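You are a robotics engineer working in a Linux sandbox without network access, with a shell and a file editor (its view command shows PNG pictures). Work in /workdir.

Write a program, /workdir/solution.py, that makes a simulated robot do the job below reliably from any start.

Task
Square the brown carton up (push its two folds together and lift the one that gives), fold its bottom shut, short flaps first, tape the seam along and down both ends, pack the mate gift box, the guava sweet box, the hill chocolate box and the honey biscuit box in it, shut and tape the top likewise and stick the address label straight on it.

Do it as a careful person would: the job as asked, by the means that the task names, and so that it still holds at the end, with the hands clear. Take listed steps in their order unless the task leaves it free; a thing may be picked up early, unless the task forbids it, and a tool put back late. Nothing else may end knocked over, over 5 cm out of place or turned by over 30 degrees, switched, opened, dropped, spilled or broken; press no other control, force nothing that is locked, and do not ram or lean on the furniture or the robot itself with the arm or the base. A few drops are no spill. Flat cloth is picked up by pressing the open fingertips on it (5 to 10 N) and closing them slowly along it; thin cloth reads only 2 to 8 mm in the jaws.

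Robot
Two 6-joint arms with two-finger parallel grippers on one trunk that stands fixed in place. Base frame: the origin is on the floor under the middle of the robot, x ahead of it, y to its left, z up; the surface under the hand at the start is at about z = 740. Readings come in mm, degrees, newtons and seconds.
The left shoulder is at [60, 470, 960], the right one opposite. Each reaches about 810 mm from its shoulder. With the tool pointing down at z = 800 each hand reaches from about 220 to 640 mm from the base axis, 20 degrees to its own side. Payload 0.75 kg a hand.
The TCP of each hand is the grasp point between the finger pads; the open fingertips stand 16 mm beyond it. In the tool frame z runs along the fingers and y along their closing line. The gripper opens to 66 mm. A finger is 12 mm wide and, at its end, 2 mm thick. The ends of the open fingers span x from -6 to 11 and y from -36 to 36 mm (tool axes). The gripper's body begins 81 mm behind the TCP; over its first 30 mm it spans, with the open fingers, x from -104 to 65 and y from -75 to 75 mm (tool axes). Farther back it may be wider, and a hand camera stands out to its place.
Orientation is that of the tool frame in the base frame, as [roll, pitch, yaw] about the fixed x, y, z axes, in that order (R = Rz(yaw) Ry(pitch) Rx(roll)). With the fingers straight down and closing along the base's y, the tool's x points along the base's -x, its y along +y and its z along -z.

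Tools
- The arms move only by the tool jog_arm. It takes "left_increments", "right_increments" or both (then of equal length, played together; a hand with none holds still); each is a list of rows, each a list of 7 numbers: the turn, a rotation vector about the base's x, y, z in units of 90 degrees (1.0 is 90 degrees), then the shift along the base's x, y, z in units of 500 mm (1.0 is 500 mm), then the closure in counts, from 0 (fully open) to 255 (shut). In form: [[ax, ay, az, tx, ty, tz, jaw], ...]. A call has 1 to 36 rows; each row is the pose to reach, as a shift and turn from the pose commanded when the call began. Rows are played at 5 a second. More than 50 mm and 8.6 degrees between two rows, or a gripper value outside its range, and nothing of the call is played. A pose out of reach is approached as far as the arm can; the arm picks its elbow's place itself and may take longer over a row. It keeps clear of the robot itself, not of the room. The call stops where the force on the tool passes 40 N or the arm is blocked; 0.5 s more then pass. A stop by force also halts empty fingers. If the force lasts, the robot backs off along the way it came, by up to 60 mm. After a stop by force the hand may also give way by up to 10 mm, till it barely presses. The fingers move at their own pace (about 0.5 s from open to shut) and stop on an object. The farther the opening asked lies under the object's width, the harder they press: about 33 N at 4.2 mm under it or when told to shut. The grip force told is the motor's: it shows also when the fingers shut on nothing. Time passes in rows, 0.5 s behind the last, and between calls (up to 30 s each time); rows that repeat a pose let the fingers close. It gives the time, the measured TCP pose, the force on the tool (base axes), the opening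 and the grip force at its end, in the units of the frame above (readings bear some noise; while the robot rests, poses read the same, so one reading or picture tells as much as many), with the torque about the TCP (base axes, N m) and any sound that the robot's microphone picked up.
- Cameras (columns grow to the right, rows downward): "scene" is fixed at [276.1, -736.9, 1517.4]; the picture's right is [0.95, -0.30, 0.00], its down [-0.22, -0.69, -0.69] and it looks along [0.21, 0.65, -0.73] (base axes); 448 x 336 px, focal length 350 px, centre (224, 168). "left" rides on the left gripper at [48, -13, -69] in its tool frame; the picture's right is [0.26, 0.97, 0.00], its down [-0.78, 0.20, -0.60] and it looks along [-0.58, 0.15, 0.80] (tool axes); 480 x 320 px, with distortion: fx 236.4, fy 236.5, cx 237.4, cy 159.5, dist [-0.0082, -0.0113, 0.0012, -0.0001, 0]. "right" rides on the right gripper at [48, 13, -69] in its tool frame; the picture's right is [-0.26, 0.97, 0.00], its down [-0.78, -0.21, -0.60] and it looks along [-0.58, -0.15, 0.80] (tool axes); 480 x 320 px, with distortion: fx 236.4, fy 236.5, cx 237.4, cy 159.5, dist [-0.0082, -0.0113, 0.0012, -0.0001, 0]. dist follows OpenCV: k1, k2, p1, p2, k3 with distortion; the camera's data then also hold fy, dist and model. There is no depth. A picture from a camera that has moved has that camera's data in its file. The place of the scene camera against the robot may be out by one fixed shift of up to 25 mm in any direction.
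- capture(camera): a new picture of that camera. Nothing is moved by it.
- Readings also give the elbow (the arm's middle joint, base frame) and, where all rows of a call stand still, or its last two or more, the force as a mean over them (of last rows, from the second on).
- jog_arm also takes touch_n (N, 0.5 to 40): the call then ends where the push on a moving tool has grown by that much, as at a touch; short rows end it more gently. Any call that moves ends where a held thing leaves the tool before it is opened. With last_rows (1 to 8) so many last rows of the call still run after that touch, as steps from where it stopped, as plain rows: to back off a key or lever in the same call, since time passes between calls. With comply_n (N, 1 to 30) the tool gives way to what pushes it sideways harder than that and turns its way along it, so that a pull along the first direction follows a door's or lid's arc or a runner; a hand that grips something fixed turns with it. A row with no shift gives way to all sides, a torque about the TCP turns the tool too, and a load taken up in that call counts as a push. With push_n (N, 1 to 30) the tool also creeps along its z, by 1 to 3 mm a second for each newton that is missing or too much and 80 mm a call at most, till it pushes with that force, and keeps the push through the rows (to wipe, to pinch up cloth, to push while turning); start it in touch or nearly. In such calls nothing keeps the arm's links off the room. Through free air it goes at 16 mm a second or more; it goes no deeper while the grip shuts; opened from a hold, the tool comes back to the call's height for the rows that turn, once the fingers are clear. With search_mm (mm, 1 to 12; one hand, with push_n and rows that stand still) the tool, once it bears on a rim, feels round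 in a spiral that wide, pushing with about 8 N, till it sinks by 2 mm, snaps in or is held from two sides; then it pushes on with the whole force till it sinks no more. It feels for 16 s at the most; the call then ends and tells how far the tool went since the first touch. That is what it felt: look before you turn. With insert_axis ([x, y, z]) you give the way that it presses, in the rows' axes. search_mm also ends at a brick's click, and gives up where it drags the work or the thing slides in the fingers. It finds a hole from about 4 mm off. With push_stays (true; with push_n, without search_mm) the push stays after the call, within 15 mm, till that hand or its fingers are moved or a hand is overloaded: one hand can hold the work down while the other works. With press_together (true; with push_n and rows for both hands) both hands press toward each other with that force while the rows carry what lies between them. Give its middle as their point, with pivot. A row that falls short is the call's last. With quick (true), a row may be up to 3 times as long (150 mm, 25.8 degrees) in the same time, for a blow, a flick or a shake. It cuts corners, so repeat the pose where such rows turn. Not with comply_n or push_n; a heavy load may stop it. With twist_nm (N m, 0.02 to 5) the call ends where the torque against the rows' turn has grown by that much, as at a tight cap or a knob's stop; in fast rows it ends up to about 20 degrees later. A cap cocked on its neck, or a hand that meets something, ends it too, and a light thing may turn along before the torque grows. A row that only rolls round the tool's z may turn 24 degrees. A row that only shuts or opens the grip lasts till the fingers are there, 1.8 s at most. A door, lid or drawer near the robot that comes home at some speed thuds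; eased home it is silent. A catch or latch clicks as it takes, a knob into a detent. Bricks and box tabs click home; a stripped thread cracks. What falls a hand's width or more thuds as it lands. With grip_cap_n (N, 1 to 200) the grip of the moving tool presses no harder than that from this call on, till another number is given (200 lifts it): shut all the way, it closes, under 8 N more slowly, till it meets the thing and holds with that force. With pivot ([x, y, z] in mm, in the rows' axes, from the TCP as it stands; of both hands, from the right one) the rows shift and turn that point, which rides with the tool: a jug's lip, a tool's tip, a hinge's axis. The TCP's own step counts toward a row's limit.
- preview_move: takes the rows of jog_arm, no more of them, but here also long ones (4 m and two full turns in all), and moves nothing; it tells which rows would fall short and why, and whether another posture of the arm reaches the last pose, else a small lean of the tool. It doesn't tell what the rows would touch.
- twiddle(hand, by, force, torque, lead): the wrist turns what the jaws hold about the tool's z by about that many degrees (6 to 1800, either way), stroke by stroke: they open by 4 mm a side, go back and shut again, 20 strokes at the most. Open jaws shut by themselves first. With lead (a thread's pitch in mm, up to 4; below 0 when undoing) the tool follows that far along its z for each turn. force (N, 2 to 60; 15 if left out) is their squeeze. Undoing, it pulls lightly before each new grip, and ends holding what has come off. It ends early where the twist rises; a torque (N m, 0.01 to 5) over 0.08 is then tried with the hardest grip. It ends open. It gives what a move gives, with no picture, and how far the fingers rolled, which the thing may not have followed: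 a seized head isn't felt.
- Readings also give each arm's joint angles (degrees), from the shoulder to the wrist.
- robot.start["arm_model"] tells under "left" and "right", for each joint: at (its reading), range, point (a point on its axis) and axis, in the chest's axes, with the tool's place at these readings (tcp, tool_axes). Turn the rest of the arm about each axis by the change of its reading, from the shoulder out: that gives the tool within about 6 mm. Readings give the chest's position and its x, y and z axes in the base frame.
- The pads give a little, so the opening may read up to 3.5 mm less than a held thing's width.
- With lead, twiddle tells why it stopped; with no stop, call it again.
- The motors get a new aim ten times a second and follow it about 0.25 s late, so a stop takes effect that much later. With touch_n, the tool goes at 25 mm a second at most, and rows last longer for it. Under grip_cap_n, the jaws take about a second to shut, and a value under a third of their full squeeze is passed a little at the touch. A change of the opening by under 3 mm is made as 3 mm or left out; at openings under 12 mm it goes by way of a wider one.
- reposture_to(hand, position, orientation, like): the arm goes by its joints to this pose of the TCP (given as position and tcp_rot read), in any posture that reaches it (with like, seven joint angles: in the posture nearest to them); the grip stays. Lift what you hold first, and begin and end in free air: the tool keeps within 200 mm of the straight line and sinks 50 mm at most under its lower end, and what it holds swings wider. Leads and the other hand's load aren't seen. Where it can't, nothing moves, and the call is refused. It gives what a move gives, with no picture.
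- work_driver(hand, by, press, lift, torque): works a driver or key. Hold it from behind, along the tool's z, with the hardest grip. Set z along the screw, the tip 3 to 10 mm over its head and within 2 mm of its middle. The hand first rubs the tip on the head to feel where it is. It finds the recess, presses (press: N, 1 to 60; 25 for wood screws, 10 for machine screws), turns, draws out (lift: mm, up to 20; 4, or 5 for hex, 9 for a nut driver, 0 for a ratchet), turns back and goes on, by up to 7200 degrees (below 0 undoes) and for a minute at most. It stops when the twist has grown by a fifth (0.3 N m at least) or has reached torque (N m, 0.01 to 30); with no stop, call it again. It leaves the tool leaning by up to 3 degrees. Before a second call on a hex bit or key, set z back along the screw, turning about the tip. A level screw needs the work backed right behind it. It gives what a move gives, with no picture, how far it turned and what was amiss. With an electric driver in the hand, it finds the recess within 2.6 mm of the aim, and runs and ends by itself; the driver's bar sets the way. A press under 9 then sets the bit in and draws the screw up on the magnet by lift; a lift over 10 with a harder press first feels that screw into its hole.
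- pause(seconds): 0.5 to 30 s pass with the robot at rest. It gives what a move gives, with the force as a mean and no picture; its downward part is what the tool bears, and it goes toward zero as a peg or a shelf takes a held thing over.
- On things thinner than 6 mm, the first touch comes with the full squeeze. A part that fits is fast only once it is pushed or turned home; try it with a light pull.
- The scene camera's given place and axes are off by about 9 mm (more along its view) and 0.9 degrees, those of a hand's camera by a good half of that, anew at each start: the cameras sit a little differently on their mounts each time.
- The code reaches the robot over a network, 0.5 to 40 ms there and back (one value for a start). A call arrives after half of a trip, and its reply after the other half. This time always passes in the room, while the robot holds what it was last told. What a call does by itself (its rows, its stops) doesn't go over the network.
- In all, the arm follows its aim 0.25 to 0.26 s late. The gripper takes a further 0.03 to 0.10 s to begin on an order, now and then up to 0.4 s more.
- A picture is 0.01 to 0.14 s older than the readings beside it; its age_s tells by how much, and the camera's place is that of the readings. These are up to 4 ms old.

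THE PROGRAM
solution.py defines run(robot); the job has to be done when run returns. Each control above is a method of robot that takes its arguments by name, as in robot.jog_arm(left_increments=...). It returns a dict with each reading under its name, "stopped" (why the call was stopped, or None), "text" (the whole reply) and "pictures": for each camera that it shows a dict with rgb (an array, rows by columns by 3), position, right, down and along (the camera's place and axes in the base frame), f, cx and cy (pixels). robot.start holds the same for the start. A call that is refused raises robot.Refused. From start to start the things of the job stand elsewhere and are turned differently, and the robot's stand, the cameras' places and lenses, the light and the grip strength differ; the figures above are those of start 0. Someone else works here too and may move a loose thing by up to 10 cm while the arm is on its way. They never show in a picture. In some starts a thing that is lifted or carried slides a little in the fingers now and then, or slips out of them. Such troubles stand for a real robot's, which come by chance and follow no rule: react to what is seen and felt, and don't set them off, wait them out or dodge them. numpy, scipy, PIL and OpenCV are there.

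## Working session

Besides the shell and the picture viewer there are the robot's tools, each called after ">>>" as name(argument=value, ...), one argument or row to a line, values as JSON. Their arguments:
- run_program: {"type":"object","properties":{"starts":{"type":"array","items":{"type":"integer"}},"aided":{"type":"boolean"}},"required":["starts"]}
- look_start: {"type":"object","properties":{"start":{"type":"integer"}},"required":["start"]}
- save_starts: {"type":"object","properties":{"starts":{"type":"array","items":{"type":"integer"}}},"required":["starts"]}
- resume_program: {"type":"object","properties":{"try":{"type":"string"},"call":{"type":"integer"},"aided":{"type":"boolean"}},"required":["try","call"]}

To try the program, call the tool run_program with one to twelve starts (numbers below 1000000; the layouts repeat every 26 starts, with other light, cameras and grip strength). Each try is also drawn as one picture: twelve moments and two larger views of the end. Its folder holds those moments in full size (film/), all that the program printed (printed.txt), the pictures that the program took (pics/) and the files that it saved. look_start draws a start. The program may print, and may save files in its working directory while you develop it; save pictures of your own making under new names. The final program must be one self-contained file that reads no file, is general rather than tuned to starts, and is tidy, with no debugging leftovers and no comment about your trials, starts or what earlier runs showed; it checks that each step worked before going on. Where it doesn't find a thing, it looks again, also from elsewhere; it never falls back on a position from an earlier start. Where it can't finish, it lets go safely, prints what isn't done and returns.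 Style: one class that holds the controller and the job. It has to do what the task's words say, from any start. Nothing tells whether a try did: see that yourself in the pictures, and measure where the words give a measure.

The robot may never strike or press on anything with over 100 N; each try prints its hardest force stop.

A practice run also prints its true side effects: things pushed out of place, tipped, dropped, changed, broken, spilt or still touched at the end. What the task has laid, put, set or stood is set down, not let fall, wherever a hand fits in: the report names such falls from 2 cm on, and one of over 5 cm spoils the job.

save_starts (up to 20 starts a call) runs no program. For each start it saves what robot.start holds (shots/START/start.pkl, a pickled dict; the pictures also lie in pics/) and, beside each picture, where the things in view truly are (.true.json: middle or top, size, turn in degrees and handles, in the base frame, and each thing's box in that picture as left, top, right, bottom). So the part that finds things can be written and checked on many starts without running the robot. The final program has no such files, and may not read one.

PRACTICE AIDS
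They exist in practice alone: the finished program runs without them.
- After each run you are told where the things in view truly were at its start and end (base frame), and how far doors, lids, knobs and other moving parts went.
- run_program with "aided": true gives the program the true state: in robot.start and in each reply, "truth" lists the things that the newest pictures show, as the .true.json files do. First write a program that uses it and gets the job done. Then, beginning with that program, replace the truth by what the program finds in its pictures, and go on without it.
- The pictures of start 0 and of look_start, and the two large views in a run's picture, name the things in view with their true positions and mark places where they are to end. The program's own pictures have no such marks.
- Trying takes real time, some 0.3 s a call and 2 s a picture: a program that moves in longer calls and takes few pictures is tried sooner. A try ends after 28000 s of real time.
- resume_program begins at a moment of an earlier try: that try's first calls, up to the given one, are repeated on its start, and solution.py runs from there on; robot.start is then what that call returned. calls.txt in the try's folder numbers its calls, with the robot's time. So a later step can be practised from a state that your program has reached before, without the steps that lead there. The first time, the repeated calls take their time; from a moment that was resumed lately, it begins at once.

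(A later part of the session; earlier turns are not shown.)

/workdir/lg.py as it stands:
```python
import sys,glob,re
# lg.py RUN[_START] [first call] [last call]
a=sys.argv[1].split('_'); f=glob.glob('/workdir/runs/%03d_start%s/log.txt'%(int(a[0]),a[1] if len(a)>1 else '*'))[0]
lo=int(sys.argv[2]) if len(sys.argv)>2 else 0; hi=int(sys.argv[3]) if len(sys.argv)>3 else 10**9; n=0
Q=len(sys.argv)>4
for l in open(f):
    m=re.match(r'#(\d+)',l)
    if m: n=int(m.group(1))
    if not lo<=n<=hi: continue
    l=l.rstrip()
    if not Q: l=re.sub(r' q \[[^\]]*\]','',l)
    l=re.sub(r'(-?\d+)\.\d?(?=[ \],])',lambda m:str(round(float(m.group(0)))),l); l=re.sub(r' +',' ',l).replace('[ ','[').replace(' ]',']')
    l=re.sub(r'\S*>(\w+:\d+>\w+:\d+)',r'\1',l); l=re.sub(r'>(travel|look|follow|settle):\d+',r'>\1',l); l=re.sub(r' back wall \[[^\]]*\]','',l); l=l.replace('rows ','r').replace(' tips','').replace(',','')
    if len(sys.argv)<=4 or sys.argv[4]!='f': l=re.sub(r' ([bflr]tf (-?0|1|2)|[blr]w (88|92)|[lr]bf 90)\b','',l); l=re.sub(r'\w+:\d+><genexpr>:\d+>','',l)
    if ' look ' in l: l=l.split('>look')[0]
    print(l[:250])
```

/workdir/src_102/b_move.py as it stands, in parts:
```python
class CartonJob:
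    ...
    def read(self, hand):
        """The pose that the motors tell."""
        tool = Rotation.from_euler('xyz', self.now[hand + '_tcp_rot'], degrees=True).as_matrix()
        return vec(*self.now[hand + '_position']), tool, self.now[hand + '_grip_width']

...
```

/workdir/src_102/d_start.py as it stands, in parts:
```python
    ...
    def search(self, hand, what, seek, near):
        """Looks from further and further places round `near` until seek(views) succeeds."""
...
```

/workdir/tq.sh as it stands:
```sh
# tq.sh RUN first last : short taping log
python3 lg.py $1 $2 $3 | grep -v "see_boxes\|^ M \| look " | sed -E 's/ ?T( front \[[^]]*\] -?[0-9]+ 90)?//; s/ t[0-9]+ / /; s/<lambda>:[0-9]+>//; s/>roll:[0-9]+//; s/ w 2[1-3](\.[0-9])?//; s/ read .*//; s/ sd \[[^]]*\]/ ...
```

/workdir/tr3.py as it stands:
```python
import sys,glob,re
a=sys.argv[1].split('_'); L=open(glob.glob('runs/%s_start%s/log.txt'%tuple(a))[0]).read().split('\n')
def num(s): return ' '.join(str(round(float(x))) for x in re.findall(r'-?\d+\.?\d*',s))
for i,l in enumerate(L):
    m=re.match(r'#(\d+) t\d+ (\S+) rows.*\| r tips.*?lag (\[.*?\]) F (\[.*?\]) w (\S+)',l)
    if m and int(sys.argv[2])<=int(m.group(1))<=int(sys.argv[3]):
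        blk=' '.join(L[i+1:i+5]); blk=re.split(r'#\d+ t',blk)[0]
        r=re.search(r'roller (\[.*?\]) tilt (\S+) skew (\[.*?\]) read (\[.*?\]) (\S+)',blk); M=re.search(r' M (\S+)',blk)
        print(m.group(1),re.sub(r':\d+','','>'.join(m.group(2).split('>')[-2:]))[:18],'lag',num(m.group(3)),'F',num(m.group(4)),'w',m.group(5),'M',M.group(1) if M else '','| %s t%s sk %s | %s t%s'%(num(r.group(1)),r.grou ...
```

```bash
cd /workdir && python3 lg.py 102_38 310 336 | cut -c1-260 | head -70
```

```text
#310 t512 <lambda>:1830>travel r6 | r [326 -333 1114] lag [2 -2 -3] F [6 1 4] w 65.7
 T front [431 -12 792] -22 90 bbf 90 btf 90 ftf 90 ltf 90 rtf 90
== step 12 stick the label on: call 310 sim 512 wall 1847
#311 t513 repose:542>travel r4 | l [497 267 1065] lag [0 -5 -1] F [-9 4 -5] w 65.5
 T front [431 -12 792] -22 90 bbf 90 btf 90 ftf 90 ltf 90 rtf 90 address [655 160 815] -88 0
#312 look left search:848
 fit search:849>seek_label:807 [652 168 6] -> [650 168 3] sd [1 1 1] agree 0.97
#314 t518 stick_label:1797>take_label:1768 r2 | l [575 221 812] lag [2 -1 3] F [-6 1 3] w 31.7
 T front [431 -12 792] -22 90 btf 90 fbf 90 ftf 90 ltf 90 rtf 90 address [655 160 815] -88 0
#315 t519 take_label:1769>settle r1 | l [578 220 815] lag [-1 0 0] F [-5 2 3] w 31.7
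 T front [431 -12 792] -22 90 btf 90 fbf 90 ftf 90 ltf 90 rtf 90 address [655 160 815] -88 0
#316 t520 stick_label:1797>take_label:1771 r4 | l [605 184 815] lag [0 0 0] F [-7 3 4] w 31.7
 T front [431 -12 792] -22 90 btf 90 fbf 90 ftf 90 ltf 90 rtf 90 address [655 160 815] -88 0
#317 t521 stick_label:1797>take_label:1773 r1 | l [606 182 820] lag [-1 2 -5] F [-9 4 7] w 0.4
 T front [431 -12 792] -22 90 btf 90 fbf 90 ftf 90 ltf 90 rtf 90 address [656 160 821] -86 0
#318 t525 stick_label:1797>take_label:1778 r16 | l [528 181 975] lag [-3 -1 0] F [7 -2 -3] w 0.2
 T front [431 -12 792] -22 90 btf 90 fbf 90 ftf 90 ltf 90 rtf 90 address [573 163 951] -88 30
#319 t528 stick_label:1798 r16 | l [390 -20 941] lag [0 2 0] F [1 -1 3] w 0 | r [390 -143 1095] lag [2 0 -1] F [-8 -7 -6] w 65.7
 T front [431 -12 792] -22 90 btf 90 fbf 90 ftf 90 ltf 90 rtf 90 address [425 -53 916] -114 32
#320 t529 stick_label:1800>settle r1 | l [392 -16 939] lag [-2 -1 2] F [4 -4 -2] w 0.2
 T front [431 -12 792] -22 90 btf 90 fbf 90 ftf 90 ltf 90 rtf 90 address [427 -49 913] -114 32
#321 t530 stick_label:1800>settle r1 | l [392 -16 942] lag [-1 -1 -1] F [4 -4 -3] w 0.2
 T front [431 -12 792] -22 90 btf 90 fbf 90 ftf 90 ltf 90 rtf 90 address [426 -50 917] -114 31
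#322 look right stick_label:1801
 fit stick_label:1801>see_label:1785 [373 -30 941 -22 58] -> [372 -34 941 -20 33] sd [1 2 2 1 2] agree 0.53
#323 t533 stick_label:1807 r10 | l [381 -12 861] lag [-1 -1 -3] F [1 0 2] w 0.2
 T front [431 -12 792] -22 90 bbf 90 btf 90 fbf 90 ftf 90 ltf 90 rtf 90 address [418 -52 856] -114 16
#324 t534 stick_label:1808>travel r4 | r [436 -58 917] lag [1 0 -1] F [1 1 2] w 3.2
 T front [431 -12 792] -22 90 bbf 90 btf 90 fbf 90 ftf 90 ltf 90 rtf 90 address [418 -52 856] -114 16
#325 t536 stick_label:1809 r6 | r [438 -54 856] lag [-2 -3 -15] F [-3 -4 15] w 3.4
 T front [431 -12 792] -22 90 btf 90 fbf 90 ftf 90 ltf 90 rtf 90 address [418 -51 856] -111 11
#326 t537 stick_label:1810 r3 | r [457 -65 857] lag [-20 8 -16] F [2 -4 10] w 58.7
 T front [430 -13 792] -22 90 btf 90 fbf 90 ftf 90 ltf 90 rtf 90 address [416 -51 855] -111 8
#327 t540 stick_label:1811 r7 | l [370 26 859] lag [0 0 -1] F [4 -5 -5] w 14.0
 T front [429 -12 792] -23 90 bbf 90 btf 90 fbf 90 ftf 90 ltf 90 rtf 90 address [415 -50 847] -111 5
#328 t541 stick_label:1812 r4 | l [356 93 917] lag [-1 1 -1] F [4 -4 -4] w 14.0
 T front [429 -12 792] -23 90 bbf 90 btf 90 fbf 90 ftf 90 ltf 90 rtf 90 address [415 -50 847] -111 5
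#329 t543 stick_label:1813 r9 | r [424 -42 870] lag [-29 2 -29] F [15 5 11] w 3.4
 T front [345 6 792] -21 90 bbf 90 btf 90 fbf 90 ftf 89 ltf 90 rtf 90 address [407 -55 876] -109 95
#330 t545 stick_label:1814 r3 | r [449 -57 872] lag [-54 18 -30] F [20 4 12] w 57.2
 T front [342 4 792] -20 90 bbf 90 btf 90 fbf 90 ftf 89 ltf 90 rtf 90 address [405 -56 874] -107 95
#331 t546 stick_label:1815 r3 | r [390 -38 924] lag [4 -2 2] F [-1 0 -4] w 60.1
 T front [332 16 792] -15 90 bbf 90 btf 90 fbf 90 ftf 89 ltf 90 rtf 90 address [403 -45 872] -103 95
#333 t551 overview:1031>travel r7 | l [326 188 1115] lag [0 1 3] F [0 0 -4] w 66 | r [328 -334 1115] lag [-1 0 -3] F [6 2 3] w 66.1
 T front [332 16 792] -15 90 btf 90 fbf 90 ftf 89 ltf 90 rtf 91 address [433 -66 850] -71 21
#334 look left overview:1032
#335 look right overview:1032
 fit see_carton:1272>find_card:1045 [287 -53 76 3 90 90 87 89] -> [306 -60 75 4 88 89 87 87] sd [1 1 1 1 4 3 8 4] agree 0.79
 fit stick_label:1820>see_label:1785 [263 -4 846 -15 0] -> [263 -4 846 -15 0] sd [15 15 2 10 1] agree 0.00
FAILED at call 335 Traceback (most recent call last):
 File "/workdir/devrun.py" line 87 in main
 check(k); link.more={1:'box'2:'box'8:'box'12:'address'}.get(k); say('== step %d %s: call %d sim %.0f wall %.0f'%(ksteps[k][0]link.nj.now['time_s']time.time()-t0)); steps[k][1]()
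 ~~~~~~~~~~~^^
 File "/workdir/job.py" line 1822 in stick_label
 raise RuntimeError('the label does not lie straight on the carton')
RuntimeError: the label does not lie straight on the carton

 P336 front [332 16 792] -15 90 btf 90 ftf 89 ltf 90 rtf 91 address [433 -66 850] -71 21
```

```bash
cd /workdir && for r in 102_39 102_40 102_41 102_27 102_30 102_47 102_48 102_49 102_51 102_38; do echo "== $r"; python3 lg.py $r 290 400 | awk '/step 12/{f=1} f' | grep -A1 -E "take_label:1773|take_label:1778|stick_label:18(07|09|10|11|13|14)|see_label" | grep -v "^--" | sed -E 's/.*address/ A/; s/ t[0-9]+ / /; s/stick_label:[0-9]+>//; s/ F \[[^]]*\]//; s/ sd.*agree//; s/stick_label://; s/ r[0-9]+ \|//' | grep -v "overview\|travel\|FAILED" | tr '\n' ' ' | sed -E 's/#[0-9]+/\n/g' | cut -c1-150; echo; done; ls runs/102_start38/film/
```

```text
== 102_39

 take_label:1773 l [566 122 822] lag [0 4 -6] w 1.2  A [614 115 821] -74 0 
 take_label:1778 l [489 105 974] lag [-1 2 1] w 0.3  A [533 99 947] -77 30  fit see_label:1785 [368 -40 941 -21 58] -> [369 -49 941 -18 36] 0.51 
 1807 l [378 -20 861] lag [-4 -4 -3] w 0.3  A [416 -55 855] -112 15 
 1809 r [432 -64 849] lag [-1 -2 -8] w 4.7  A [417 -54 855] -111 12 
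 1810 r [430 -63 850] lag [1 -4 -9] w 59.8  A [417 -54 854] -111 12 
 1811 l [365 16 857] lag [-1 -1 1] w 14.3  A [414 -49 846] -109 0 
 1813 r [389 -46 849] lag [-1 -4 -8] w 3.7  A [414 -49 846] -109 0 
 1814 r [390 -46 850] lag [-1 -4 -8] w 60.1  A [414 -49 845] -109 0  fit see_label:1785 [356 -35 846 -20 0] -> [358 -29 847 -19 0] 1.00 == end: call 3

== 102_40

 take_label:1773 l [578 106 822] lag [-2 2 -7] w 0.0  A [622 104 822] -72 0 
 take_label:1778 l [498 84 972] lag [1 2 2] w 0.0  A [534 85 943] -77 36  fit see_label:1785 [371 -38 941 -26 58] -> [367 -47 941 -24 34] 0.49 
 1807 l [383 -14 858] lag [0 0 0] w 0.0  A [412 -49 854] -115 4 
 1809 r [434 -68 853] lag [-2 -2 -12] w 5.0  A [412 -48 853] -114 1 
 1810 r [438 -71 854] lag [-6 1 -13] w 59.8  A [411 -48 852] -114 0 
 1811 l [375 24 856] lag [1 1 2] w 14.0  A [411 -46 845] -114 0 
 1813 r [392 -48 853] lag [-1 -2 -12] w 3.8  A [411 -46 845] -114 0 
 1814 r [395 -48 854] lag [-4 -1 -13] w 59.5  A [404 -42 845] -113 0  fit see_label:1785 [352 -28 846 -25 0] -> [354 -22 846 -23 0] 0.93 == end: call 

== 102_41

 take_label:1773 l [595 96 823] lag [-1 2 -8] w 0.2  A [631 71 821] -94 0 
 take_label:1778 l [515 104 974] lag [-1 0 1] w 0.2  A [547 82 950] -96 27  fit see_label:1785 [367 -38 941 -21 58] -> [366 -40 942 -20 34] 0.65 
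 1807 l [374 -21 858] lag [0 1 0] w 0.2  A [403 -56 854] -111 9 
 1809 r [434 -63 852] lag [-3 0 -11] w 4.7  A [404 -54 853] -110 4 
 1810 r [434 -63 852] lag [-3 0 -11] w 59.8  A [404 -54 852] -110 0 
 1811 l [362 17 857] lag [2 1 1] w 14.0  A [403 -52 845] -110 0 
 1813 r [389 -45 852] lag [-1 -2 -11] w 3.2  A [404 -51 845] -110 0 
 1814 r [389 -45 852] lag [-1 -2 -11] w 60.5  A [404 -51 845] -110 0  fit see_label:1785 [358 -30 846 -20 0] -> [354 -29 847 -20 0] 1.00 == end: call 

== 102_27

 take_label:1773 l [562 47 820] lag [0 3 -5] w 1.0  A [604 20 821] -101 0 
 take_label:1778 l [485 68 973] lag [-1 0 2] w 0.2  A [525 46 948] -104 30  fit see_label:1785 [365 -34 941 -22 58] -> [368 -35 941 -20 34] 0.52 
 1807 l [374 -14 861] lag [-2 -2 -3] w 0.2  A [412 -48 856] -113 16 
 1809 r [429 -58 855] lag [-1 -3 -14] w 4.2  A [412 -48 856] -112 15 
 1810 r [428 -57 856] lag [1 -4 -15] w 59.6  A [412 -47 855] -112 14 
 1811 l [364 24 859] lag [-2 -2 -1] w 14.4  A [411 -45 846] -111 2 
 1813 r [386 -40 856] lag [0 -4 -14] w 4.0  A [412 -43 845] -112 0 
 1814 r [388 -41 856] lag [-2 -3 -15] w 60.4  A [411 -42 845] -112 0  fit see_label:1785 [355 -26 846 -22 0] -> [359 -21 846 -22 0] 1.00 == end: call 

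== 102_30

 take_label:1773 l [530 63 822] lag [-2 2 -6] w 0.4  A [566 42 821] -101 0 
 take_label:1778 l [451 83 974] lag [-2 -1 1] w 0.0  A [484 69 946] -106 36  fit see_label:1785 [366 -42 941 -27 58] -> [361 -48 941 -25 35] 0.50 
 1807 l [378 -24 858] lag [-4 -2 0] w 0.0  A [409 -54 855] -115 6 
 1809 r [429 -70 852] lag [-2 -4 -11] w 4.6  A [408 -53 854] -115 3 
 1810 r [444 -80 852] lag [-17 6 -11] w 59.3  A [408 -53 853] -115 2 
 1811 l [371 14 857] lag [-3 0 1] w 14.1  A [407 -52 847] -115 1 
 1813 r [387 -50 852] lag [-2 -4 -10] w 4.2  A [407 -50 845] -115 0 
 1814 r [377 -41 852] lag [8 -13 -10] w 58.9  A [420 -52 845] -116 0  fit see_label:1785 [367 -36 846 -28 0] -> [368 -28 847 -27 0] 0.83 == end: call 

== 102_47

 take_label:1773 l [585 61 823] lag [0 3 -8] w 1.0  A [623 36 822] -90 0 
 take_label:1778 l [507 63 974] lag [-2 0 1] w 0.2  A [541 42 947] -93 30  fit see_label:1785 [373 -34 941 -24 58] -> [372 -40 941 -23 35] 0.56 
 1807 l [385 -15 861] lag [-4 -2 -3] w 0.2  A [413 -55 855] -117 14 
 1809 r [435 -63 854] lag [0 -1 -13] w 5.2  A [413 -54 855] -116 13 
 1810 r [440 -65 854] lag [-4 2 -13] w 59.8  A [413 -54 855] -116 13 
 1811 l [374 23 857] lag [-2 -1 1] w 14.3  A [412 -53 850] -116 9 
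 1813 r [397 -42 854] lag [-3 -3 -13] w 4.8  A [413 -51 847] -116 2 
 1814 r [409 -49 855] lag [-15 4 -14] w 59.0  A [402 -46 847] -115 1  fit see_label:1785 [350 -27 846 -23 0] -> [354 -14 848 -23 0] 0.93 == end: call 

== 102_48

 take_label:1773 l [523 100 822] lag [-3 0 -7] w 0.0  A [551 62 821] -118 0 
 take_label:1778 l [451 138 974] lag [-1 0 1] w 0.0  A [478 108 947] -123 35  fit see_label:1785 [365 -37 941 -22 58] -> [358 -45 941 -21 34] 0.51 
 1807 l [379 -13 858] lag [-2 0 0] w 0.0  A [413 -47 854] -111 4 
 1809 r [427 -61 852] lag [2 -3 -10] w 4.1  A [413 -47 853] -111 1 
 1810 r [439 -69 852] lag [-10 5 -11] w 59.7  A [411 -47 852] -111 0 
 1811 l [368 25 856] lag [0 1 2] w 13.9  A [410 -45 847] -111 0 
 1813 r [384 -42 852] lag [1 -6 -10] w 5.1  A [404 -43 845] -111 0 
 1814 r [393 -47 852] lag [-8 0 -11] w 59.2  A [394 -40 845] -109 0  fit see_label:1785 [334 -29 846 -19 0] -> [339 -21 845 -19 0] 1.00 == end: call 3

== 102_49

 take_label:1773 l [580 154 820] lag [-1 0 -5] w 0.0  A [616 116 822] -105 0 
 take_label:1778 l [503 175 973] lag [-1 0 2] w 0.0  A [534 145 948] -110 35  fit see_label:1785 [366 -35 941 -23 58] -> [362 -44 941 -22 33] 0.51 
 1807 l [379 -9 858] lag [-2 -1 0] w 0.0  A [409 -50 855] -113 7 
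 1809 r [431 -60 854] lag [-2 -2 -13] w 5.3  A [409 -50 855] -113 6 
 1810 r [447 -69 855] lag [-17 6 -14] w 58.7  A [408 -50 854] -114 6 
 1811 l [370 30 856] lag [-1 0 2] w 13.9  A [407 -48 848] -114 6 
 1813 r [390 -42 854] lag [-3 -3 -13] w 4.4  A [409 -46 845] -114 0 
 1814 r [401 -48 854] lag [-14 2 -13] w 59.2  A [399 -41 845] -114 0  fit see_label:1785 [344 -23 846 -22 0] -> [348 -11 846 -23 0] 1.00 == end: call 

== 102_51

 take_label:1773 l [497 146 821] lag [-1 3 -6] w 1.6  A [539 149 820] -74 0 
 take_label:1778 l [419 128 973] lag [0 2 2] w 0.2  A [456 132 947] -78 31  fit see_label:1785 [370 -34 941 -22 58] -> [370 -39 941 -21 33] 0.55 
 1807 l [377 -15 861] lag [-1 -2 -3] w 0.2  A [410 -42 855] -114 16 
 1809 r [434 -61 852] lag [-1 -1 -11] w 4.6  A [410 -41 855] -113 14 
 1810 r [448 -68 853] lag [-15 6 -12] w 59.1  A [410 -41 855] -113 14 
 1811 l [365 21 858] lag [3 1 0] w 14.3  A [409 -39 852] -113 9 
 1813 r [393 -42 852] lag [-2 -2 -11] w 3.5  A [408 -37 845] -113 0 
 1814 r [404 -47 853] lag [-13 3 -12] w 59.3  A [399 -34 845] -112 0  fit see_label:1785 [346 -26 846 -21 0] -> [348 -18 848 -22 0] 0.93 == end: call 

== 102_38

 take_label:1773 l [606 182 820] lag [-1 2 -5] w 0.4  A [656 160 821] -86 0 
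 take_label:1778 l [528 181 975] lag [-3 -1 0] w 0.2  A [573 163 951] -88 30  fit see_label:1785 [373 -30 941 -22 58] -> [372 -34 941 -20 33] 0.53 
 1807 l [381 -12 861] lag [-1 -1 -3] w 0.2  A [418 -52 856] -114 16 
 1809 r [438 -54 856] lag [-2 -3 -15] w 3.4  A [418 -51 856] -111 11 
 1810 r [457 -65 857] lag [-20 8 -16] w 58.7  A [416 -51 855] -111 8 
 1811 l [370 26 859] lag [0 0 -1] w 14.0  A [415 -50 847] -111 5 
 1813 r [424 -42 870] lag [-29 2 -29] w 3.4  A [407 -55 876] -109 95 
 1814 r [449 -57 872] lag [-54 18 -30] w 57.2  A [405 -56 874] -107 95  fit see_label:1785 [263 -4 846 -15 0] -> [263 -4 846 -15 0] 0.00 

00_0s.png
01_30s.png
02_53s.png
03_83s.png
04_111s.png
05_145s.png
06_185s.png
07_237s.png
08_295s.png
09_389s.png
10_486s.png
11_552s.png
```

```bash
cd /workdir && grep -E "^#(106|107|108|109) " runs/102_start42/log.txt | cut -c1-520; grep -n -E "^ *(106|107|108|109)\b" runs/102_start42/calls.txt | cut -c1-400; python3 mock.py 16 | cut -c1-200 | head -20
```

```text
#106 t159 ambda>:1830>tape:1655>take_gun:1500>move_gun:1453>travel:530 rows 12 | r tips [ 239.8 -546.4  822.3] lag [-0.6  0.4  0.7] F [ 2.5 -1.4 -0.1] w 65.8 q [-22 -11 151  -2  40 157] 
#109 t161 <lambda>:1830>tape:1655>take_gun:1500>move_gun:1454 rows 5 | r tips [ 238.9 -546.8  800.7] lag [-0.  0. -0.] F [ 1.  -0.5  2.7] w 65.8 q [-22  -6 153  -2  34 157] ["right hand out of reach, approached as far as the arm can: row 1 (row 1: the arm would meet the robot's body; short by 15.0 mm and 0.0 degrees)"]
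106:106 158.7 s jog_arm
107:107 159.6 s jog_arm
108:108 160.4 s jog_arm
109:109 161.1 s jog_arm
start 16
    [(315, 345, 90, True), (417, 314, -87, True), (510, 330, 90, True), (365, 225, 0, True)]
   square_up:1210>pinch_folds:1139>feel_down:471 right gun -2 [ 361. -393.  757.]
    flat [360.   5. -90.] 32
   move gun [ 344. -527.    3.    1.] [ 364. -557.   23.    1.]
   move gun [ 364. -557.   23.    1.] [ 344. -527.    3.    1.]
   move gun [ 344. -527.    3.    1.] [ 364. -557.   23.    1.]
   move gun [ 364. -557.   23.    1.] [ 344. -527.    3.    1.]
   stick_label:1797>take_label:1773 left label -2 [440. 208. 824.]
   t 492 calls 269 pics 52 findthi 10+1; makeroo 22+1; squareup 40+2; standup 19+0; foldfla 14+0; foldfla 25+1; tapebot 97+3; turnove 39+1; packbox 60+1; foldfla 13+0; foldfla 25+1; tapetop 94+3; stic
```

```bash
cd /workdir && python3 tr2.py 102 | cut -c1-200; python3 tr3.py 102_27 128 160 | cut -c1-170
```

```text
102_27 #191 | 97 9 12 t25 z-4 M-0.6 w23.4 ff21 ..5 | 159 3 -31 t36 z7 M0.2 T1.00 T1.00
102_27 #336 | 93 14 12 t25 z-1 M-0.4 SNAP w23.8 ff20 ..6 | 160 0 -30 t36 z7 M0.3 T1.00 T1.00
102_30 #175 | 102 4 14 t27 z-1 M-0.5 w23.2 ff23 ..4 | 151 0 -19 t35 z7 M0.2 T1.00 T1.00
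102_30 #323 | 88 9 11 t26 z2 M-0.2 w24.3 ff23 ..5 | 150 3 -25 t36 z8 M0.2 T1.00 T1.00
102_38 #126 | 89 6 11 t27 z-2 M-1.0 w22.7 ff33 ..6 | 151 2 -22 t33 z11 M0.2 T1.00 T1.00
102_38 #287 | 93 8 10 t28 z-5 M-0.7 w22.3 ff33 ..6 | 147 6 -18 t32 z6 M0.3 T1.00 T1.00
102_39 #120 | 92 3 11 t28 z-3 M-1.0 w22.6 ff33 ..6 | 150 -1 -22 t34 z10 M0.3 T1.00 T1.00
102_39 #281 | 101 2 10 t29 z-1 M-0.9 w22.6 ff33 ..4 | 146 2 -19 t34 z9 M0.1 T1.00 T1.00
102_40 #158 | 104 -4 14 t28 z-2 M-0.7 w22.0 ff33 ..4 | 143 -7 -14 t32 z10 M0.2 T1.00 T1.00
102_40 #311 | 104 2 12 t29 z-1 M-0.6 w22.0 ff33 ..4 | 135 -8 -8 t30 z9 M0.2 T1.00 T1.00
102_41 #140 | 95 -7 12 t27 z-2 M-0.8 w22.5 ff33 ..5 | 149 -14 -19 t33 z9 M0.2 T1.00 T1.00
102_41 #291 | 95 -4 11 t28 z-3 M-0.8 w22.1 ff33 ..5 | 144 -8 -16 t33 z8 M0.1 T1.00 T1.00
102_47 #147 | 99 -4 11 t26 z-2 M-0.8 w23.0 ff24 ..5 | 154 -5 -29 t35 z10 M0.2 T1.00 T1.00
102_47 #298 | 96 3 11 t25 z3 M-0.6 SNAP w23.8 ff24 ..5 | 160 -3 -31 t36 z10 M0.3 T1.00 T0.05
102_47 #340 | 99 -5 10 t26 z1 M-0.7 w23.4 ff24 ..4 | 150 -15 -26 t35 z8 M0.2 T1.00 T1.00
102_48 #148 | 98 0 11 t29 z-1 M-0.8 w22.1 ff33 ..5 | 146 -8 -17 t33 z11 M0.2 T1.00 T1.00
102_48 #297 | 104 2 10 t29 z-1 M-0.5 w22.3 ff33 ..4 | 143 -4 -14 t33 z8 M0.1 T1.00 T1.00
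102_49 #124 | 99 -4 12 t28 z0 M-0.7 w22.6 ff27 ..5 | 149 -11 -19 t34 z10 M0.2 T1.00 T1.00
102_49 #273 | 97 1 11 t27 z1 M-0.6 w23.0 ff27 ..5 | 152 -10 -20 t34 z10 M0.3 T1.00 T1.00
102_50 #126 | 97 0 12 t29 z-2 M-0.8 w22.1 ff33 ..5 | 145 -11 -16 t33 z9 M0.1 T1.00 T1.00
102_51 #155 | 96 0 12 t28 z-1 M-0.7 w22.5 ff28 ..5 | 147 -3 -19 t33 z10 M0.2 T1.00 T1.00
102_51 #308 | 99 2 10 t28 z-1 M-0.6 w22.5 ff28 ..5 | 151 2 -21 t34 z10 M0.3 T1.00 T1.00
128 take_gun>move_gun lag 0 0 1 F -2 2 1 w 66.0 M   
129 take_gun>move_gun lag -1 -1 2 F 0 0 -2 w 66.0 M   
130 see_gun>travel lag 2 -1 -1 F 3 -3 0 w 66.0 M   
132 take_gun>lift_gun lag 2 -1 -1 F 1 -1 2 w 56.0 M   
133 lift_gun>settle lag 0 0 0 F -2 4 4 w 56.0 M   
134 take_gun>lift_gun lag 0 1 0 F -2 3 4 w 56.0 M   
135 take_gun>lift_gun lag -1 1 0 F -2 3 3 w 21.8 M   
136 take_gun>lift_gun lag 3 -1 7 F 2 -1 -9 w 21.8 M   
137 take_gun>lift_gun lag 3 0 6 F 1 -1 -9 w 21.8 M   
138 bring_gun>travel lag 2 0 8 F -8 -5 -9 w 21.8 M  | -160 -6 37 t75 sk 0 1 | -162 -6 36 t75 
142 start_tape>roll lag 1 2 9 F -10 -5 -9 w 21.8 M -0.04 | -160 -6 -17 t90 sk 0 1 | -160 -4 -18 t90 
143 start_tape>roll lag 0 2 7 F 1 1 0 w 21.8 M 0.08 | -155 -6 -50 t96 sk 0 1 | -156 -4 -51 t95 
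144 start_tape>roll lag -16 20 9 F 17 2 -2 w 23.4 M -1.14 | -135 -4 -60 t92 sk 1 1 | -116 -2 -56 t98 
145 start_tape>roll lag -14 20 8 F -6 -8 -10 w 23.6 M -1.18 | -135 -4 -33 t92 sk 1 1 | -115 -2 -28 t98 rip
146 roll_along>roll lag 1 -2 -2 F 4 5 5 w 24.8 M -0.23 | -86 -11 16 t57 sk 0 3 | -60 -1 6 t66 rip rip
151 roll_along>roll lag 0 0 -1 F 3 -8 1 w 24.0 M -0.44 | 99 -8 13 t25 sk 6 5 | 112 18 -10 t34 snap
152 roll_along>roll lag -1 1 0 F 2 -8 -1 w 24.0 M -0.44 | 109 -10 14 t23 sk 6 4 | 121 18 -11 t32 
153 roll_along>roll lag 0 0 0 F 2 -8 -1 w 24.0 M -0.43 | 117 -8 12 t23 sk 6 4 | 128 18 -11 t31 
154 roll_along>roll lag 1 0 0 F 3 -9 -1 w 24.0 M -0.26 | 124 -9 12 t23 sk 6 4 | 136 19 -11 t32 
155 roll_along>roll lag 2 0 7 F 3 -10 -6 w 22.8 M 0.31 | 159 -17 -28 t36 sk 7 6 | 147 16 -20 t33 
156 end_tape>roll lag 16 -2 6 F -4 3 0 w 23.0 M 0.71 | 137 -12 -58 t28 sk 5 4 | 124 17 -45 t24 
157 >roll lag 4 -1 10 F -2 2 -8 w 23.4 M 0.19 | 166 -12 -52 t62 sk 4 7 | 146 15 -44 t56 
158 >roll lag 4 -1 11 F -1 1 -8 w 22.8 M 0.05 | 159 6 -50 t71 sk 0 2 | 145 14 -45 t66 
159 end_tape>roll lag 3 -2 7 F -1 8 0 w 22.8 M 0.29 | 195 -90 55 t63 sk 0 1 | 180 -84 62 t58 
```

```bash
cd /workdir && python3 tr3.py 102_47 284 318 | cut -c1-170
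```

```text
284 take_gun>lift_gun lag 3 0 7 F 1 -1 -8 w 21.7 M   
285 bring_gun>travel lag 3 1 6 F -4 -2 -3 w 21.7 M  | -162 -5 37 t74 sk 0 2 | -165 6 38 t75 
289 start_tape>roll lag 0 4 11 F -14 -6 -7 w 21.7 M 0.05 | -160 -7 -23 t90 sk -1 2 | -163 4 -21 t90 
290 start_tape>roll lag 3 1 12 F -13 -4 -7 w 21.7 M -0.10 | -150 -8 -45 t96 sk -2 2 | -155 6 -43 t95 
291 start_tape>roll lag -15 19 13 F 19 3 -3 w 23.6 M -1.04 | -137 -6 -56 t90 sk 0 2 | -116 6 -47 t98 rip snap rip
292 start_tape>roll lag -14 20 12 F 6 -2 -10 w 23.6 M -1.14 | -137 -7 -28 t90 sk 0 2 | -116 5 -19 t98 snap rip
293 roll_along>roll lag 2 -3 1 F 6 6 3 w 24.6 M -0.15 | -84 -9 12 t57 sk -1 3 | -61 9 4 t66 rip
298 roll_along>roll lag -1 3 3 F 1 -8 3 w 23.8 M -0.61 | 96 3 11 t25 sk 1 2 | 107 19 -9 t33 snap rip rip rip
299 roll_along>roll lag -2 2 2 F 3 -8 1 w 23.8 M -0.47 | 108 2 11 t23 sk 1 2 | 117 20 -10 t31 rip
300 roll_along>roll lag -3 3 3 F 3 -8 2 w 23.8 M -0.54 | 113 2 12 t23 sk 2 2 | 122 19 -10 t31 
301 roll_along>roll lag 1 2 3 F 1 -7 0 w 23.8 M -0.24 | 125 0 10 t23 sk 1 2 | 134 18 -10 t31 
302 roll_along>roll lag 2 4 10 F 2 -9 -4 w 22.6 M 0.38 | 160 -3 -31 t36 sk 1 2 | 144 14 -21 t33 
303 end_tape>roll lag 14 0 9 F -5 2 -1 w 22.7 M 0.64 | 135 8 -49 t28 sk -2 1 | 120 19 -35 t24 
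304 >roll lag 2 3 15 F -1 0 -9 w 22.9 M 0.13 | 162 1 -44 t62 sk -1 2 | 141 12 -36 t56 
305 >roll lag 3 2 16 F -2 2 -9 w 22.9 M 0.12 | 163 2 -42 t71 sk -1 2 | 142 13 -37 t66 snap
306 end_tape>roll lag 4 0 9 F 0 8 -2 w 22.8 M 0.31 | 200 -96 54 t64 sk -1 2 | 176 -85 60 t59 
311 bring_gun>travel lag 4 2 6 F 0 0 -1 w 22.1 M  | -390 -262 0 t20 sk -11 55 | -392 -249 -6 t22 
312 tape>put_gun lag 5 2 4 F 1 -1 0 w 22.1 M  | -387 -260 -53 t20 sk -11 55 | -390 -249 -58 t22 
313 tape>put_gun lag 4 1 3 F -5 1 4 w 21.8 M  | -385 -249 -77 t0 sk 0 57 | -392 -248 -131 t21 
314 tape>put_gun lag 2 1 2 F -4 1 4 w 55.8 M   
315 tape>put_gun lag 3 1 7 F -1 1 -5 w 55.8 M   
316 overview>travel lag 0 2 5 F -1 0 -4 w 65.8 M   
```

```bash
cd /workdir && cat tr3.py; cat > tr6.py <<'E'
import sys,glob,re
for run in sys.argv[1:]:
  for d in sorted(glob.glob('runs/%s_start*'%run)):
    L=open(d+'/log.txt').read().split('\n'); rows=[]; 
    for i,l in enumerate(L):
        if '>roll:' in l and l.startswith('#'):
            blk=' '.join(L[i+1:i+4]).split('#')[0]
            r=re.search(r'roller \[([^]]*)\] tilt (\S+) skew \[[^]]*\] read \[([^]]*)\] (\S+)',blk); M=re.search(r'M (\S+) w (\S+) ff (\S+)',blk)
            lag=re.search(r'lag \[([^]]*)\]',l)[1].split()
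            rows.append((l.split()[0],'start' if 'start_tape' in l else 'along' if 'roll_along' in l else 'end',r and r[1].split(),r and r[2],r and r[3].split(),r and r[4],M[1],M[2],M[3],lag,''.join(w[0] for w in re.findall('rip|snap',l))))
    for k,r in enumerate(rows):
        if r[1]=='along' and rows[k-1][1]=='start':
            n=next(q for q in rows[k:] if q[4] and float(q[4][0])>60) if any(q[4] and float(q[4][0])>60 for q in rows[k:]) else None
            f=lambda r:'al %4.0f up %3.0f dt %2.0f w %s M %5s lz %3.0f %-5s'%(float(r[2][0]),float(r[2][2]),float(r[5])-float(r[3]),r[7],r[6],float(r[9][2]),r[10]) if r and r[2] else '?'
            print(d[5:].replace('start',''),r[0],'ff',r[8],'| start',rows[k-2][10],rows[k-1][10],'|',f(r),'|',f(n))
E
python3 tr6.py 101 102 | sort -k4,4n
```

```text
import sys,glob,re
a=sys.argv[1].split('_'); L=open(glob.glob('runs/%s_start%s/log.txt'%tuple(a))[0]).read().split('\n')
def num(s): return ' '.join(str(round(float(x))) for x in re.findall(r'-?\d+\.?\d*',s))
for i,l in enumerate(L):
    m=re.match(r'#(\d+) t\d+ (\S+) rows.*\| r tips.*?lag (\[.*?\]) F (\[.*?\]) w (\S+)',l)
    if m and int(sys.argv[2])<=int(m.group(1))<=int(sys.argv[3]):
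        blk=' '.join(L[i+1:i+5]); blk=re.split(r'#\d+ t',blk)[0]
        r=re.search(r'roller (\[.*?\]) tilt (\S+) skew (\[.*?\]) read (\[.*?\]) (\S+)',blk); M=re.search(r' M (\S+)',blk)
        print(m.group(1),re.sub(r':\d+','','>'.join(m.group(2).split('>')[-2:]))[:18],'lag',num(m.group(3)),'F',num(m.group(4)),'w',m.group(5),'M',M.group(1) if M else '','| %s t%s sk %s | %s t%s'%(num(r.group(1)),r.group(2),num(r.group(3)),num(r.group(4)),r.group(5)) if r else '',' '.join(re.findall('rip|snap|stop',l)))
101_27 #155 ff 21 | start  r | al  -91 up  13 dt  9 w 24.2 M -0.24 lz  -2 rrr   | al   96 up  14 dt  9 w 24.0 M -0.06 lz   2 rrr  
101_27 #180 ff 21 | start  r | al  -97 up  13 dt 11 w 25.2 M -0.22 lz  -2 r     | al   93 up  12 dt  9 w 24.4 M -0.06 lz   3 rrr  
101_27 #207 ff 21 | start  r | al -102 up  12 dt 11 w 25.6 M -0.33 lz  -3 r     | al   91 up  13 dt 10 w 24.4 M -0.05 lz   3 s    
102_27 #146 ff 21 | start  r | al  -86 up  16 dt  9 w 24.8 M -0.23 lz  -2 rr    | al   99 up  13 dt  9 w 24.0 M -0.44 lz  -1 s    
102_27 #186 ff 21 | start  r | al  -83 up  12 dt  8 w 24.0 M -0.14 lz  -0 rrr   | al   97 up  12 dt  8 w 23.4 M -0.64 lz  -4 rrrr 
102_27 #331 ff 21 | start r r | al  -86 up  11 dt  8 w 24.6 M -0.12 lz   0 r     | al   93 up  12 dt  8 w 23.8 M -0.43 lz  -1 srrrr
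101_30 #158 ff 22 | start  r | al  -84 up  11 dt  6 w 23.6 M -0.32 lz   0 rr    | al   99 up  11 dt  7 w 23.2 M -0.12 lz   4 rrrr 
102_30 #170 ff 23 | start  r | al  -75 up  13 dt  6 w 23.2 M -0.22 lz   0 rr    | al  102 up  14 dt  7 w 23.2 M -0.56 lz  -1 rrr  
102_30 #318 ff 23 | start r r | al -105 up  13 dt  9 w 25.1 M -0.34 lz   2 rr    | al   88 up  11 dt  8 w 24.3 M -0.28 lz   2 rrrr 
102_47 #335 ff 23 | start r r | al  -83 up  11 dt  7 w 23.3 M -0.15 lz   1 rr    | al   99 up  10 dt  7 w 23.4 M -0.74 lz   1 rrr  
101_47 #143 ff 24 | start  r | al -128 up   7 dt 10 w 24.8 M -1.04 lz   8 r     | al   63 up  12 dt  8 w 23.2 M -0.72 lz   0 s    
102_47 #141 ff 24 | start  r | al -126 up   8 dt  8 w 24.2 M -1.29 lz  10 r     | al   99 up  11 dt  7 w 23.0 M -0.83 lz  -2 rrrr 
102_47 #293 ff 24 | start rsr sr | al  -84 up  12 dt  9 w 24.6 M -0.15 lz   1 r     | al   96 up  11 dt  8 w 23.8 M -0.61 lz   3 srrr 
102_49 #118 ff 27 | start  r | al -125 up   8 dt  7 w 23.5 M -1.42 lz   8 r     | al   99 up  12 dt  5 w 22.6 M -0.71 lz  -0 rrr  
102_49 #268 ff 27 | start r r | al  -77 up  11 dt  6 w 23.3 M -0.13 lz  -0 sr    | al   97 up  11 dt  6 w 23.0 M -0.63 lz   1 rrrr 
102_51 #149 ff 27 | start  r | al -126 up   7 dt  7 w 23.7 M -1.32 lz   7 r     | al   96 up  12 dt  5 w 22.5 M -0.76 lz  -1 rrr  
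102_51 #302 ff 28 | start rsr sr | al -131 up   4 dt  7 w 23.7 M -1.65 lz   8 r     | al   99 up  10 dt  5 w 22.5 M -0.67 lz  -1 rrrr 
101_26 #275 ff 31 | start r r | al  -75 up  10 dt  4 w 22.4 M -0.17 lz  -0 rrr   | al  102 up  10 dt  4 w 22.1 M -0.59 lz  -0 rrr  
101_26 #127 ff 32 | start  r | al  -79 up  12 dt  5 w 22.4 M -0.22 lz  -0 rrr   | al  102 up  11 dt  4 w 22.1 M -0.65 lz  -1 rrrr 
101_31 #260 ff 32 | start r r | al  -80 up  11 dt  6 w 22.7 M -0.20 lz  -3 rr    | al   96 up  12 dt  6 w 22.6 M -0.73 lz  -0 rrrr 
101_44 #274 ff 32 | start r r | al  -77 up  10 dt  5 w 22.9 M -0.14 lz  -4 rr    | al   91 up  12 dt  7 w 22.9 M -0.76 lz  -2 rrrr 
102_41 #285 ff 32 | start r r | al -132 up   5 dt  6 w 23.0 M -2.00 lz   6 r     | al   95 up  11 dt  4 w 22.1 M -0.89 lz  -3 rrrr 
101_31 #110 ff 33 | start  r | al  -81 up  12 dt  5 w 22.7 M -0.23 lz  -4 rrr   | al   94 up  13 dt  6 w 22.6 M -0.70 lz  -2 rrr  
101_36 #340 ff 33 | start r r | al  -78 up  10 dt  3 w 22.1 M -0.30 lz  -5 rrr   | al   98 up  11 dt  3 w 22.1 M -0.75 lz  -2 rrrr 
101_39 #109 ff 33 | start  r | al -131 up   0 dt  6 w 22.9 M -1.47 lz   7 r     | al   51 up  12 dt  6 w 22.6 M -0.81 lz  -4 s    
101_43 #116 ff 33 | start  r | al  -81 up  12 dt  5 w 22.9 M -0.22 lz  -2 rrr   | al   96 up  13 dt  4 w 22.5 M -0.60 lz  -1 rrrr 
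101_44 #127 ff 33 | start  r | al  -83 up  13 dt  7 w 23.2 M -0.30 lz  -4 rr    | al   92 up  13 dt  8 w 23.2 M -0.76 lz  -2 rrrr 
101_46 #133 ff 33 | start  r | al  -77 up  12 dt  5 w 22.3 M -0.19 lz  -2 rr    | al  101 up  12 dt  4 w 22.0 M -0.69 lz  -3 rrr  
101_46 #279 ff 33 | start r r | al  -67 up  14 dt  0 w 21.8 M -0.26 lz  -6 rr    | al  105 up  13 dt  3 w 21.8 M -0.74 lz  -5 rrrr 
101_46 #302 ff 33 | start r r | al  -68 up  14 dt  1 w 21.8 M -0.21 lz  -8 rr    | al  102 up  13 dt  4 w 22.0 M -0.79 lz  -5 rrrr 
102_38 #120 ff 33 | start  r | al -132 up  -0 dt  7 w 23.0 M -1.55 lz  11 r     | al   89 up  11 dt  6 w 22.7 M -1.00 lz  -2 rrrr 
102_38 #281 ff 33 | start r r | al -131 up   4 dt  6 w 23.0 M -1.77 lz   2 r     | al   93 up  10 dt  5 w 22.3 M -0.77 lz  -5 rrr  
102_39 #114 ff 33 | start  r | al -124 up   8 dt  7 w 23.6 M -1.27 lz   4 r     | al   92 up  11 dt  5 w 22.6 M -1.02 lz  -3 rrrr 
102_39 #275 ff 33 | start r r | al -104 up  12 dt  7 w 23.6 M -0.40 lz   1 r     | al  101 up  10 dt  4 w 22.6 M -0.94 lz  -1 rrrr 
102_40 #153 ff 33 | start  r | al  -72 up  13 dt  4 w 22.2 M -0.24 lz  -3 rr    | al  104 up  14 dt  5 w 22.0 M -0.73 lz  -2 rrr  
102_48 #142 ff 33 | start  r | al -125 up   7 dt  7 w 23.3 M -1.48 lz   6 r     | al   98 up  11 dt  4 w 22.1 M -0.85 lz  -1 rrrr 
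102_48 #292 ff 33 | start r r | al  -63 up  11 dt  2 w 21.9 M -0.17 lz  -2 rr    | al  104 up  10 dt  4 w 22.3 M -0.54 lz  -1 rrr  
102_50 #120 ff 33 | start  r | al -125 up   7 dt  6 w 23.5 M -1.45 lz   6 r     | al   97 up  12 dt  4 w 22.1 M -0.83 lz  -2 rrrr 
102_50 #274 ff 33 | start r r | al -125 up   8 dt  5 w 22.8 M -1.52 lz   4 r     | al   89 up  11 dt  4 w 22.3 M -0.63 lz  -1 s    
101_36 #181 ff 34 | start  r | al  -83 up  11 dt  5 w 23.0 M -0.30 lz  -3 rrr   | al   95 up  12 dt  5 w 22.8 M -0.57 lz  -1 rrr  
101_41 #132 ff 34 | start  r | al -124 up   9 dt  7 w 23.2 M -1.58 lz   3 r     | al   48 up  11 dt  6 w 23.2 M -0.75 lz   0      
101_43 #266 ff 34 | start r r | al  -82 up  10 dt  4 w 22.7 M -0.26 lz  -2 rr    | al   96 up  12 dt  5 w 22.7 M -0.53 lz   1 rrr  
102_40 #305 ff 34 | start r r | al -132 up   8 dt  7 w 23.0 M -1.88 lz   9       | al  104 up  12 dt  4 w 22.0 M -0.67 lz  -1 rrrr 
102_41 #133 ff 34 | start  r | al -125 up   8 dt  7 w 23.4 M -1.57 lz   5 r     | al   95 up  12 dt  6 w 22.5 M -0.85 lz  -2 rrr  
```

```bash
cd /workdir && python3 tr3.py 102_51 298 304 | cut -c1-150; python3 tr3.py 102_49 264 269 | cut -c1-150;  python3 tr3.py 102_27 327 331 | cut -c1-150; python3 tr3.py 102_48 288 292 | cut -c1-150; python3 - <<'E'
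import cv2,glob,numpy as np
ims=[]
for s in (27,30,39,40,41,47,48,49,51,38):
    f=f'runs/102_start{s}/far47.png'; i=cv2.imread(f)[::-1,::-1][40:300,80:400].copy(); cv2.putText(i,str(s),(3,14),0,.6,(0,255,255),2); ims.append(i)
cv2.imwrite('view/a.png',np.vstack([np.hstack(ims[:4]),np.hstack(ims[4:8]),np.hstack(ims[8:]+[ims[0]*0]*2)]))
E
```

```text
298 start_tape>roll lag 1 3 13 F -12 -4 -7 w 21.6 M 0.09 | -159 -10 -25 t91 sk 1 0 | -164 -24 -22 t91 
299 start_tape>roll lag 2 4 12 F -13 -3 -6 w 21.6 M -0.01 | -155 -8 -45 t95 sk 1 -1 | -161 -24 -43 t95 
300 start_tape>roll lag -14 20 11 F 18 3 -4 w 23.2 M -1.11 | -138 -6 -55 t91 sk 2 -1 | -121 -20 -45 t98 rip snap rip
301 start_tape>roll lag -15 20 14 F 7 -2 -9 w 23.2 M -1.09 | -136 -6 -30 t91 sk 3 -1 | -120 -21 -21 t98 snap rip
302 roll_along>roll lag -29 26 8 F 18 2 -4 w 23.7 M -1.65 | -131 -26 4 t56 sk 2 0 | -112 -40 -1 t63 rip
303 roll_along>roll lag -3 -2 -6 F 3 2 10 w 21.9 M -0.32 | -69 -7 11 t64 sk 1 0 | -72 -10 11 t65 rip
264 start_tape>roll lag 1 3 12 F -11 -4 -8 w 21.8 M -0.02 | -159 -11 -20 t91 sk 0 2 | -161 3 -22 t90 
265 start_tape>roll lag 1 3 13 F -12 -4 -7 w 21.8 M -0.04 | -156 -11 -43 t96 sk -1 2 | -157 3 -44 t95 
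266 start_tape>roll lag -14 19 11 F 16 3 -4 w 23.5 M -1.06 | -138 -10 -51 t91 sk 0 2 | -117 4 -46 t98 rip
267 start_tape>roll lag -14 19 14 F 8 -2 -10 w 23.5 M -1.07 | -138 -10 -27 t91 sk 0 2 | -115 4 -22 t98 rip
268 roll_along>roll lag 1 -2 0 F 4 6 2 w 23.3 M -0.13 | -77 -4 11 t60 sk -1 0 | -62 8 5 t66 snap rip
327 start_tape>roll lag 2 3 8 F -11 -4 -6 w 21.8 M -0.03 | -155 -7 -16 t91 sk 0 1 | -158 -6 -18 t91 
328 start_tape>roll lag 2 2 8 F -13 -5 -6 w 21.8 M -0.04 | -153 -8 -39 t96 sk 0 2 | -154 -6 -40 t96 
329 start_tape>roll lag -14 18 8 F 17 3 -3 w 24.0 M -1.04 | -137 -6 -49 t91 sk 1 1 | -113 -2 -42 t98 rip
330 start_tape>roll lag -14 19 11 F 6 -1 -9 w 24.0 M -1.09 | -137 -6 -25 t91 sk 1 1 | -113 -3 -18 t98 rip
331 roll_along>roll lag 0 0 0 F 6 5 2 w 24.6 M -0.12 | -86 -11 11 t58 sk 1 1 | -62 -4 4 t66 rip
288 start_tape>roll lag 4 0 13 F -10 -3 -6 w 21.8 M 0.05 | -156 -7 -20 t91 sk 0 2 | -155 -4 -22 t91 
289 start_tape>roll lag 4 1 13 F -14 -5 -7 w 21.8 M -0.08 | -153 -10 -42 t95 sk 0 2 | -152 -6 -45 t95 
290 start_tape>roll lag -14 20 9 F 17 3 -3 w 23.0 M -1.14 | -138 -7 -49 t91 sk 1 1 | -115 -6 -44 t98 rip
291 start_tape>roll lag -14 19 10 F 4 -3 -8 w 23.1 M -1.20 | -136 -7 -22 t91 sk 1 1 | -114 -5 -18 t98 rip
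292 roll_along>roll lag 6 -4 -2 F 3 6 4 w 21.9 M -0.17 | -63 -5 11 t63 sk 0 1 | -56 1 7 t65 rip rip
```

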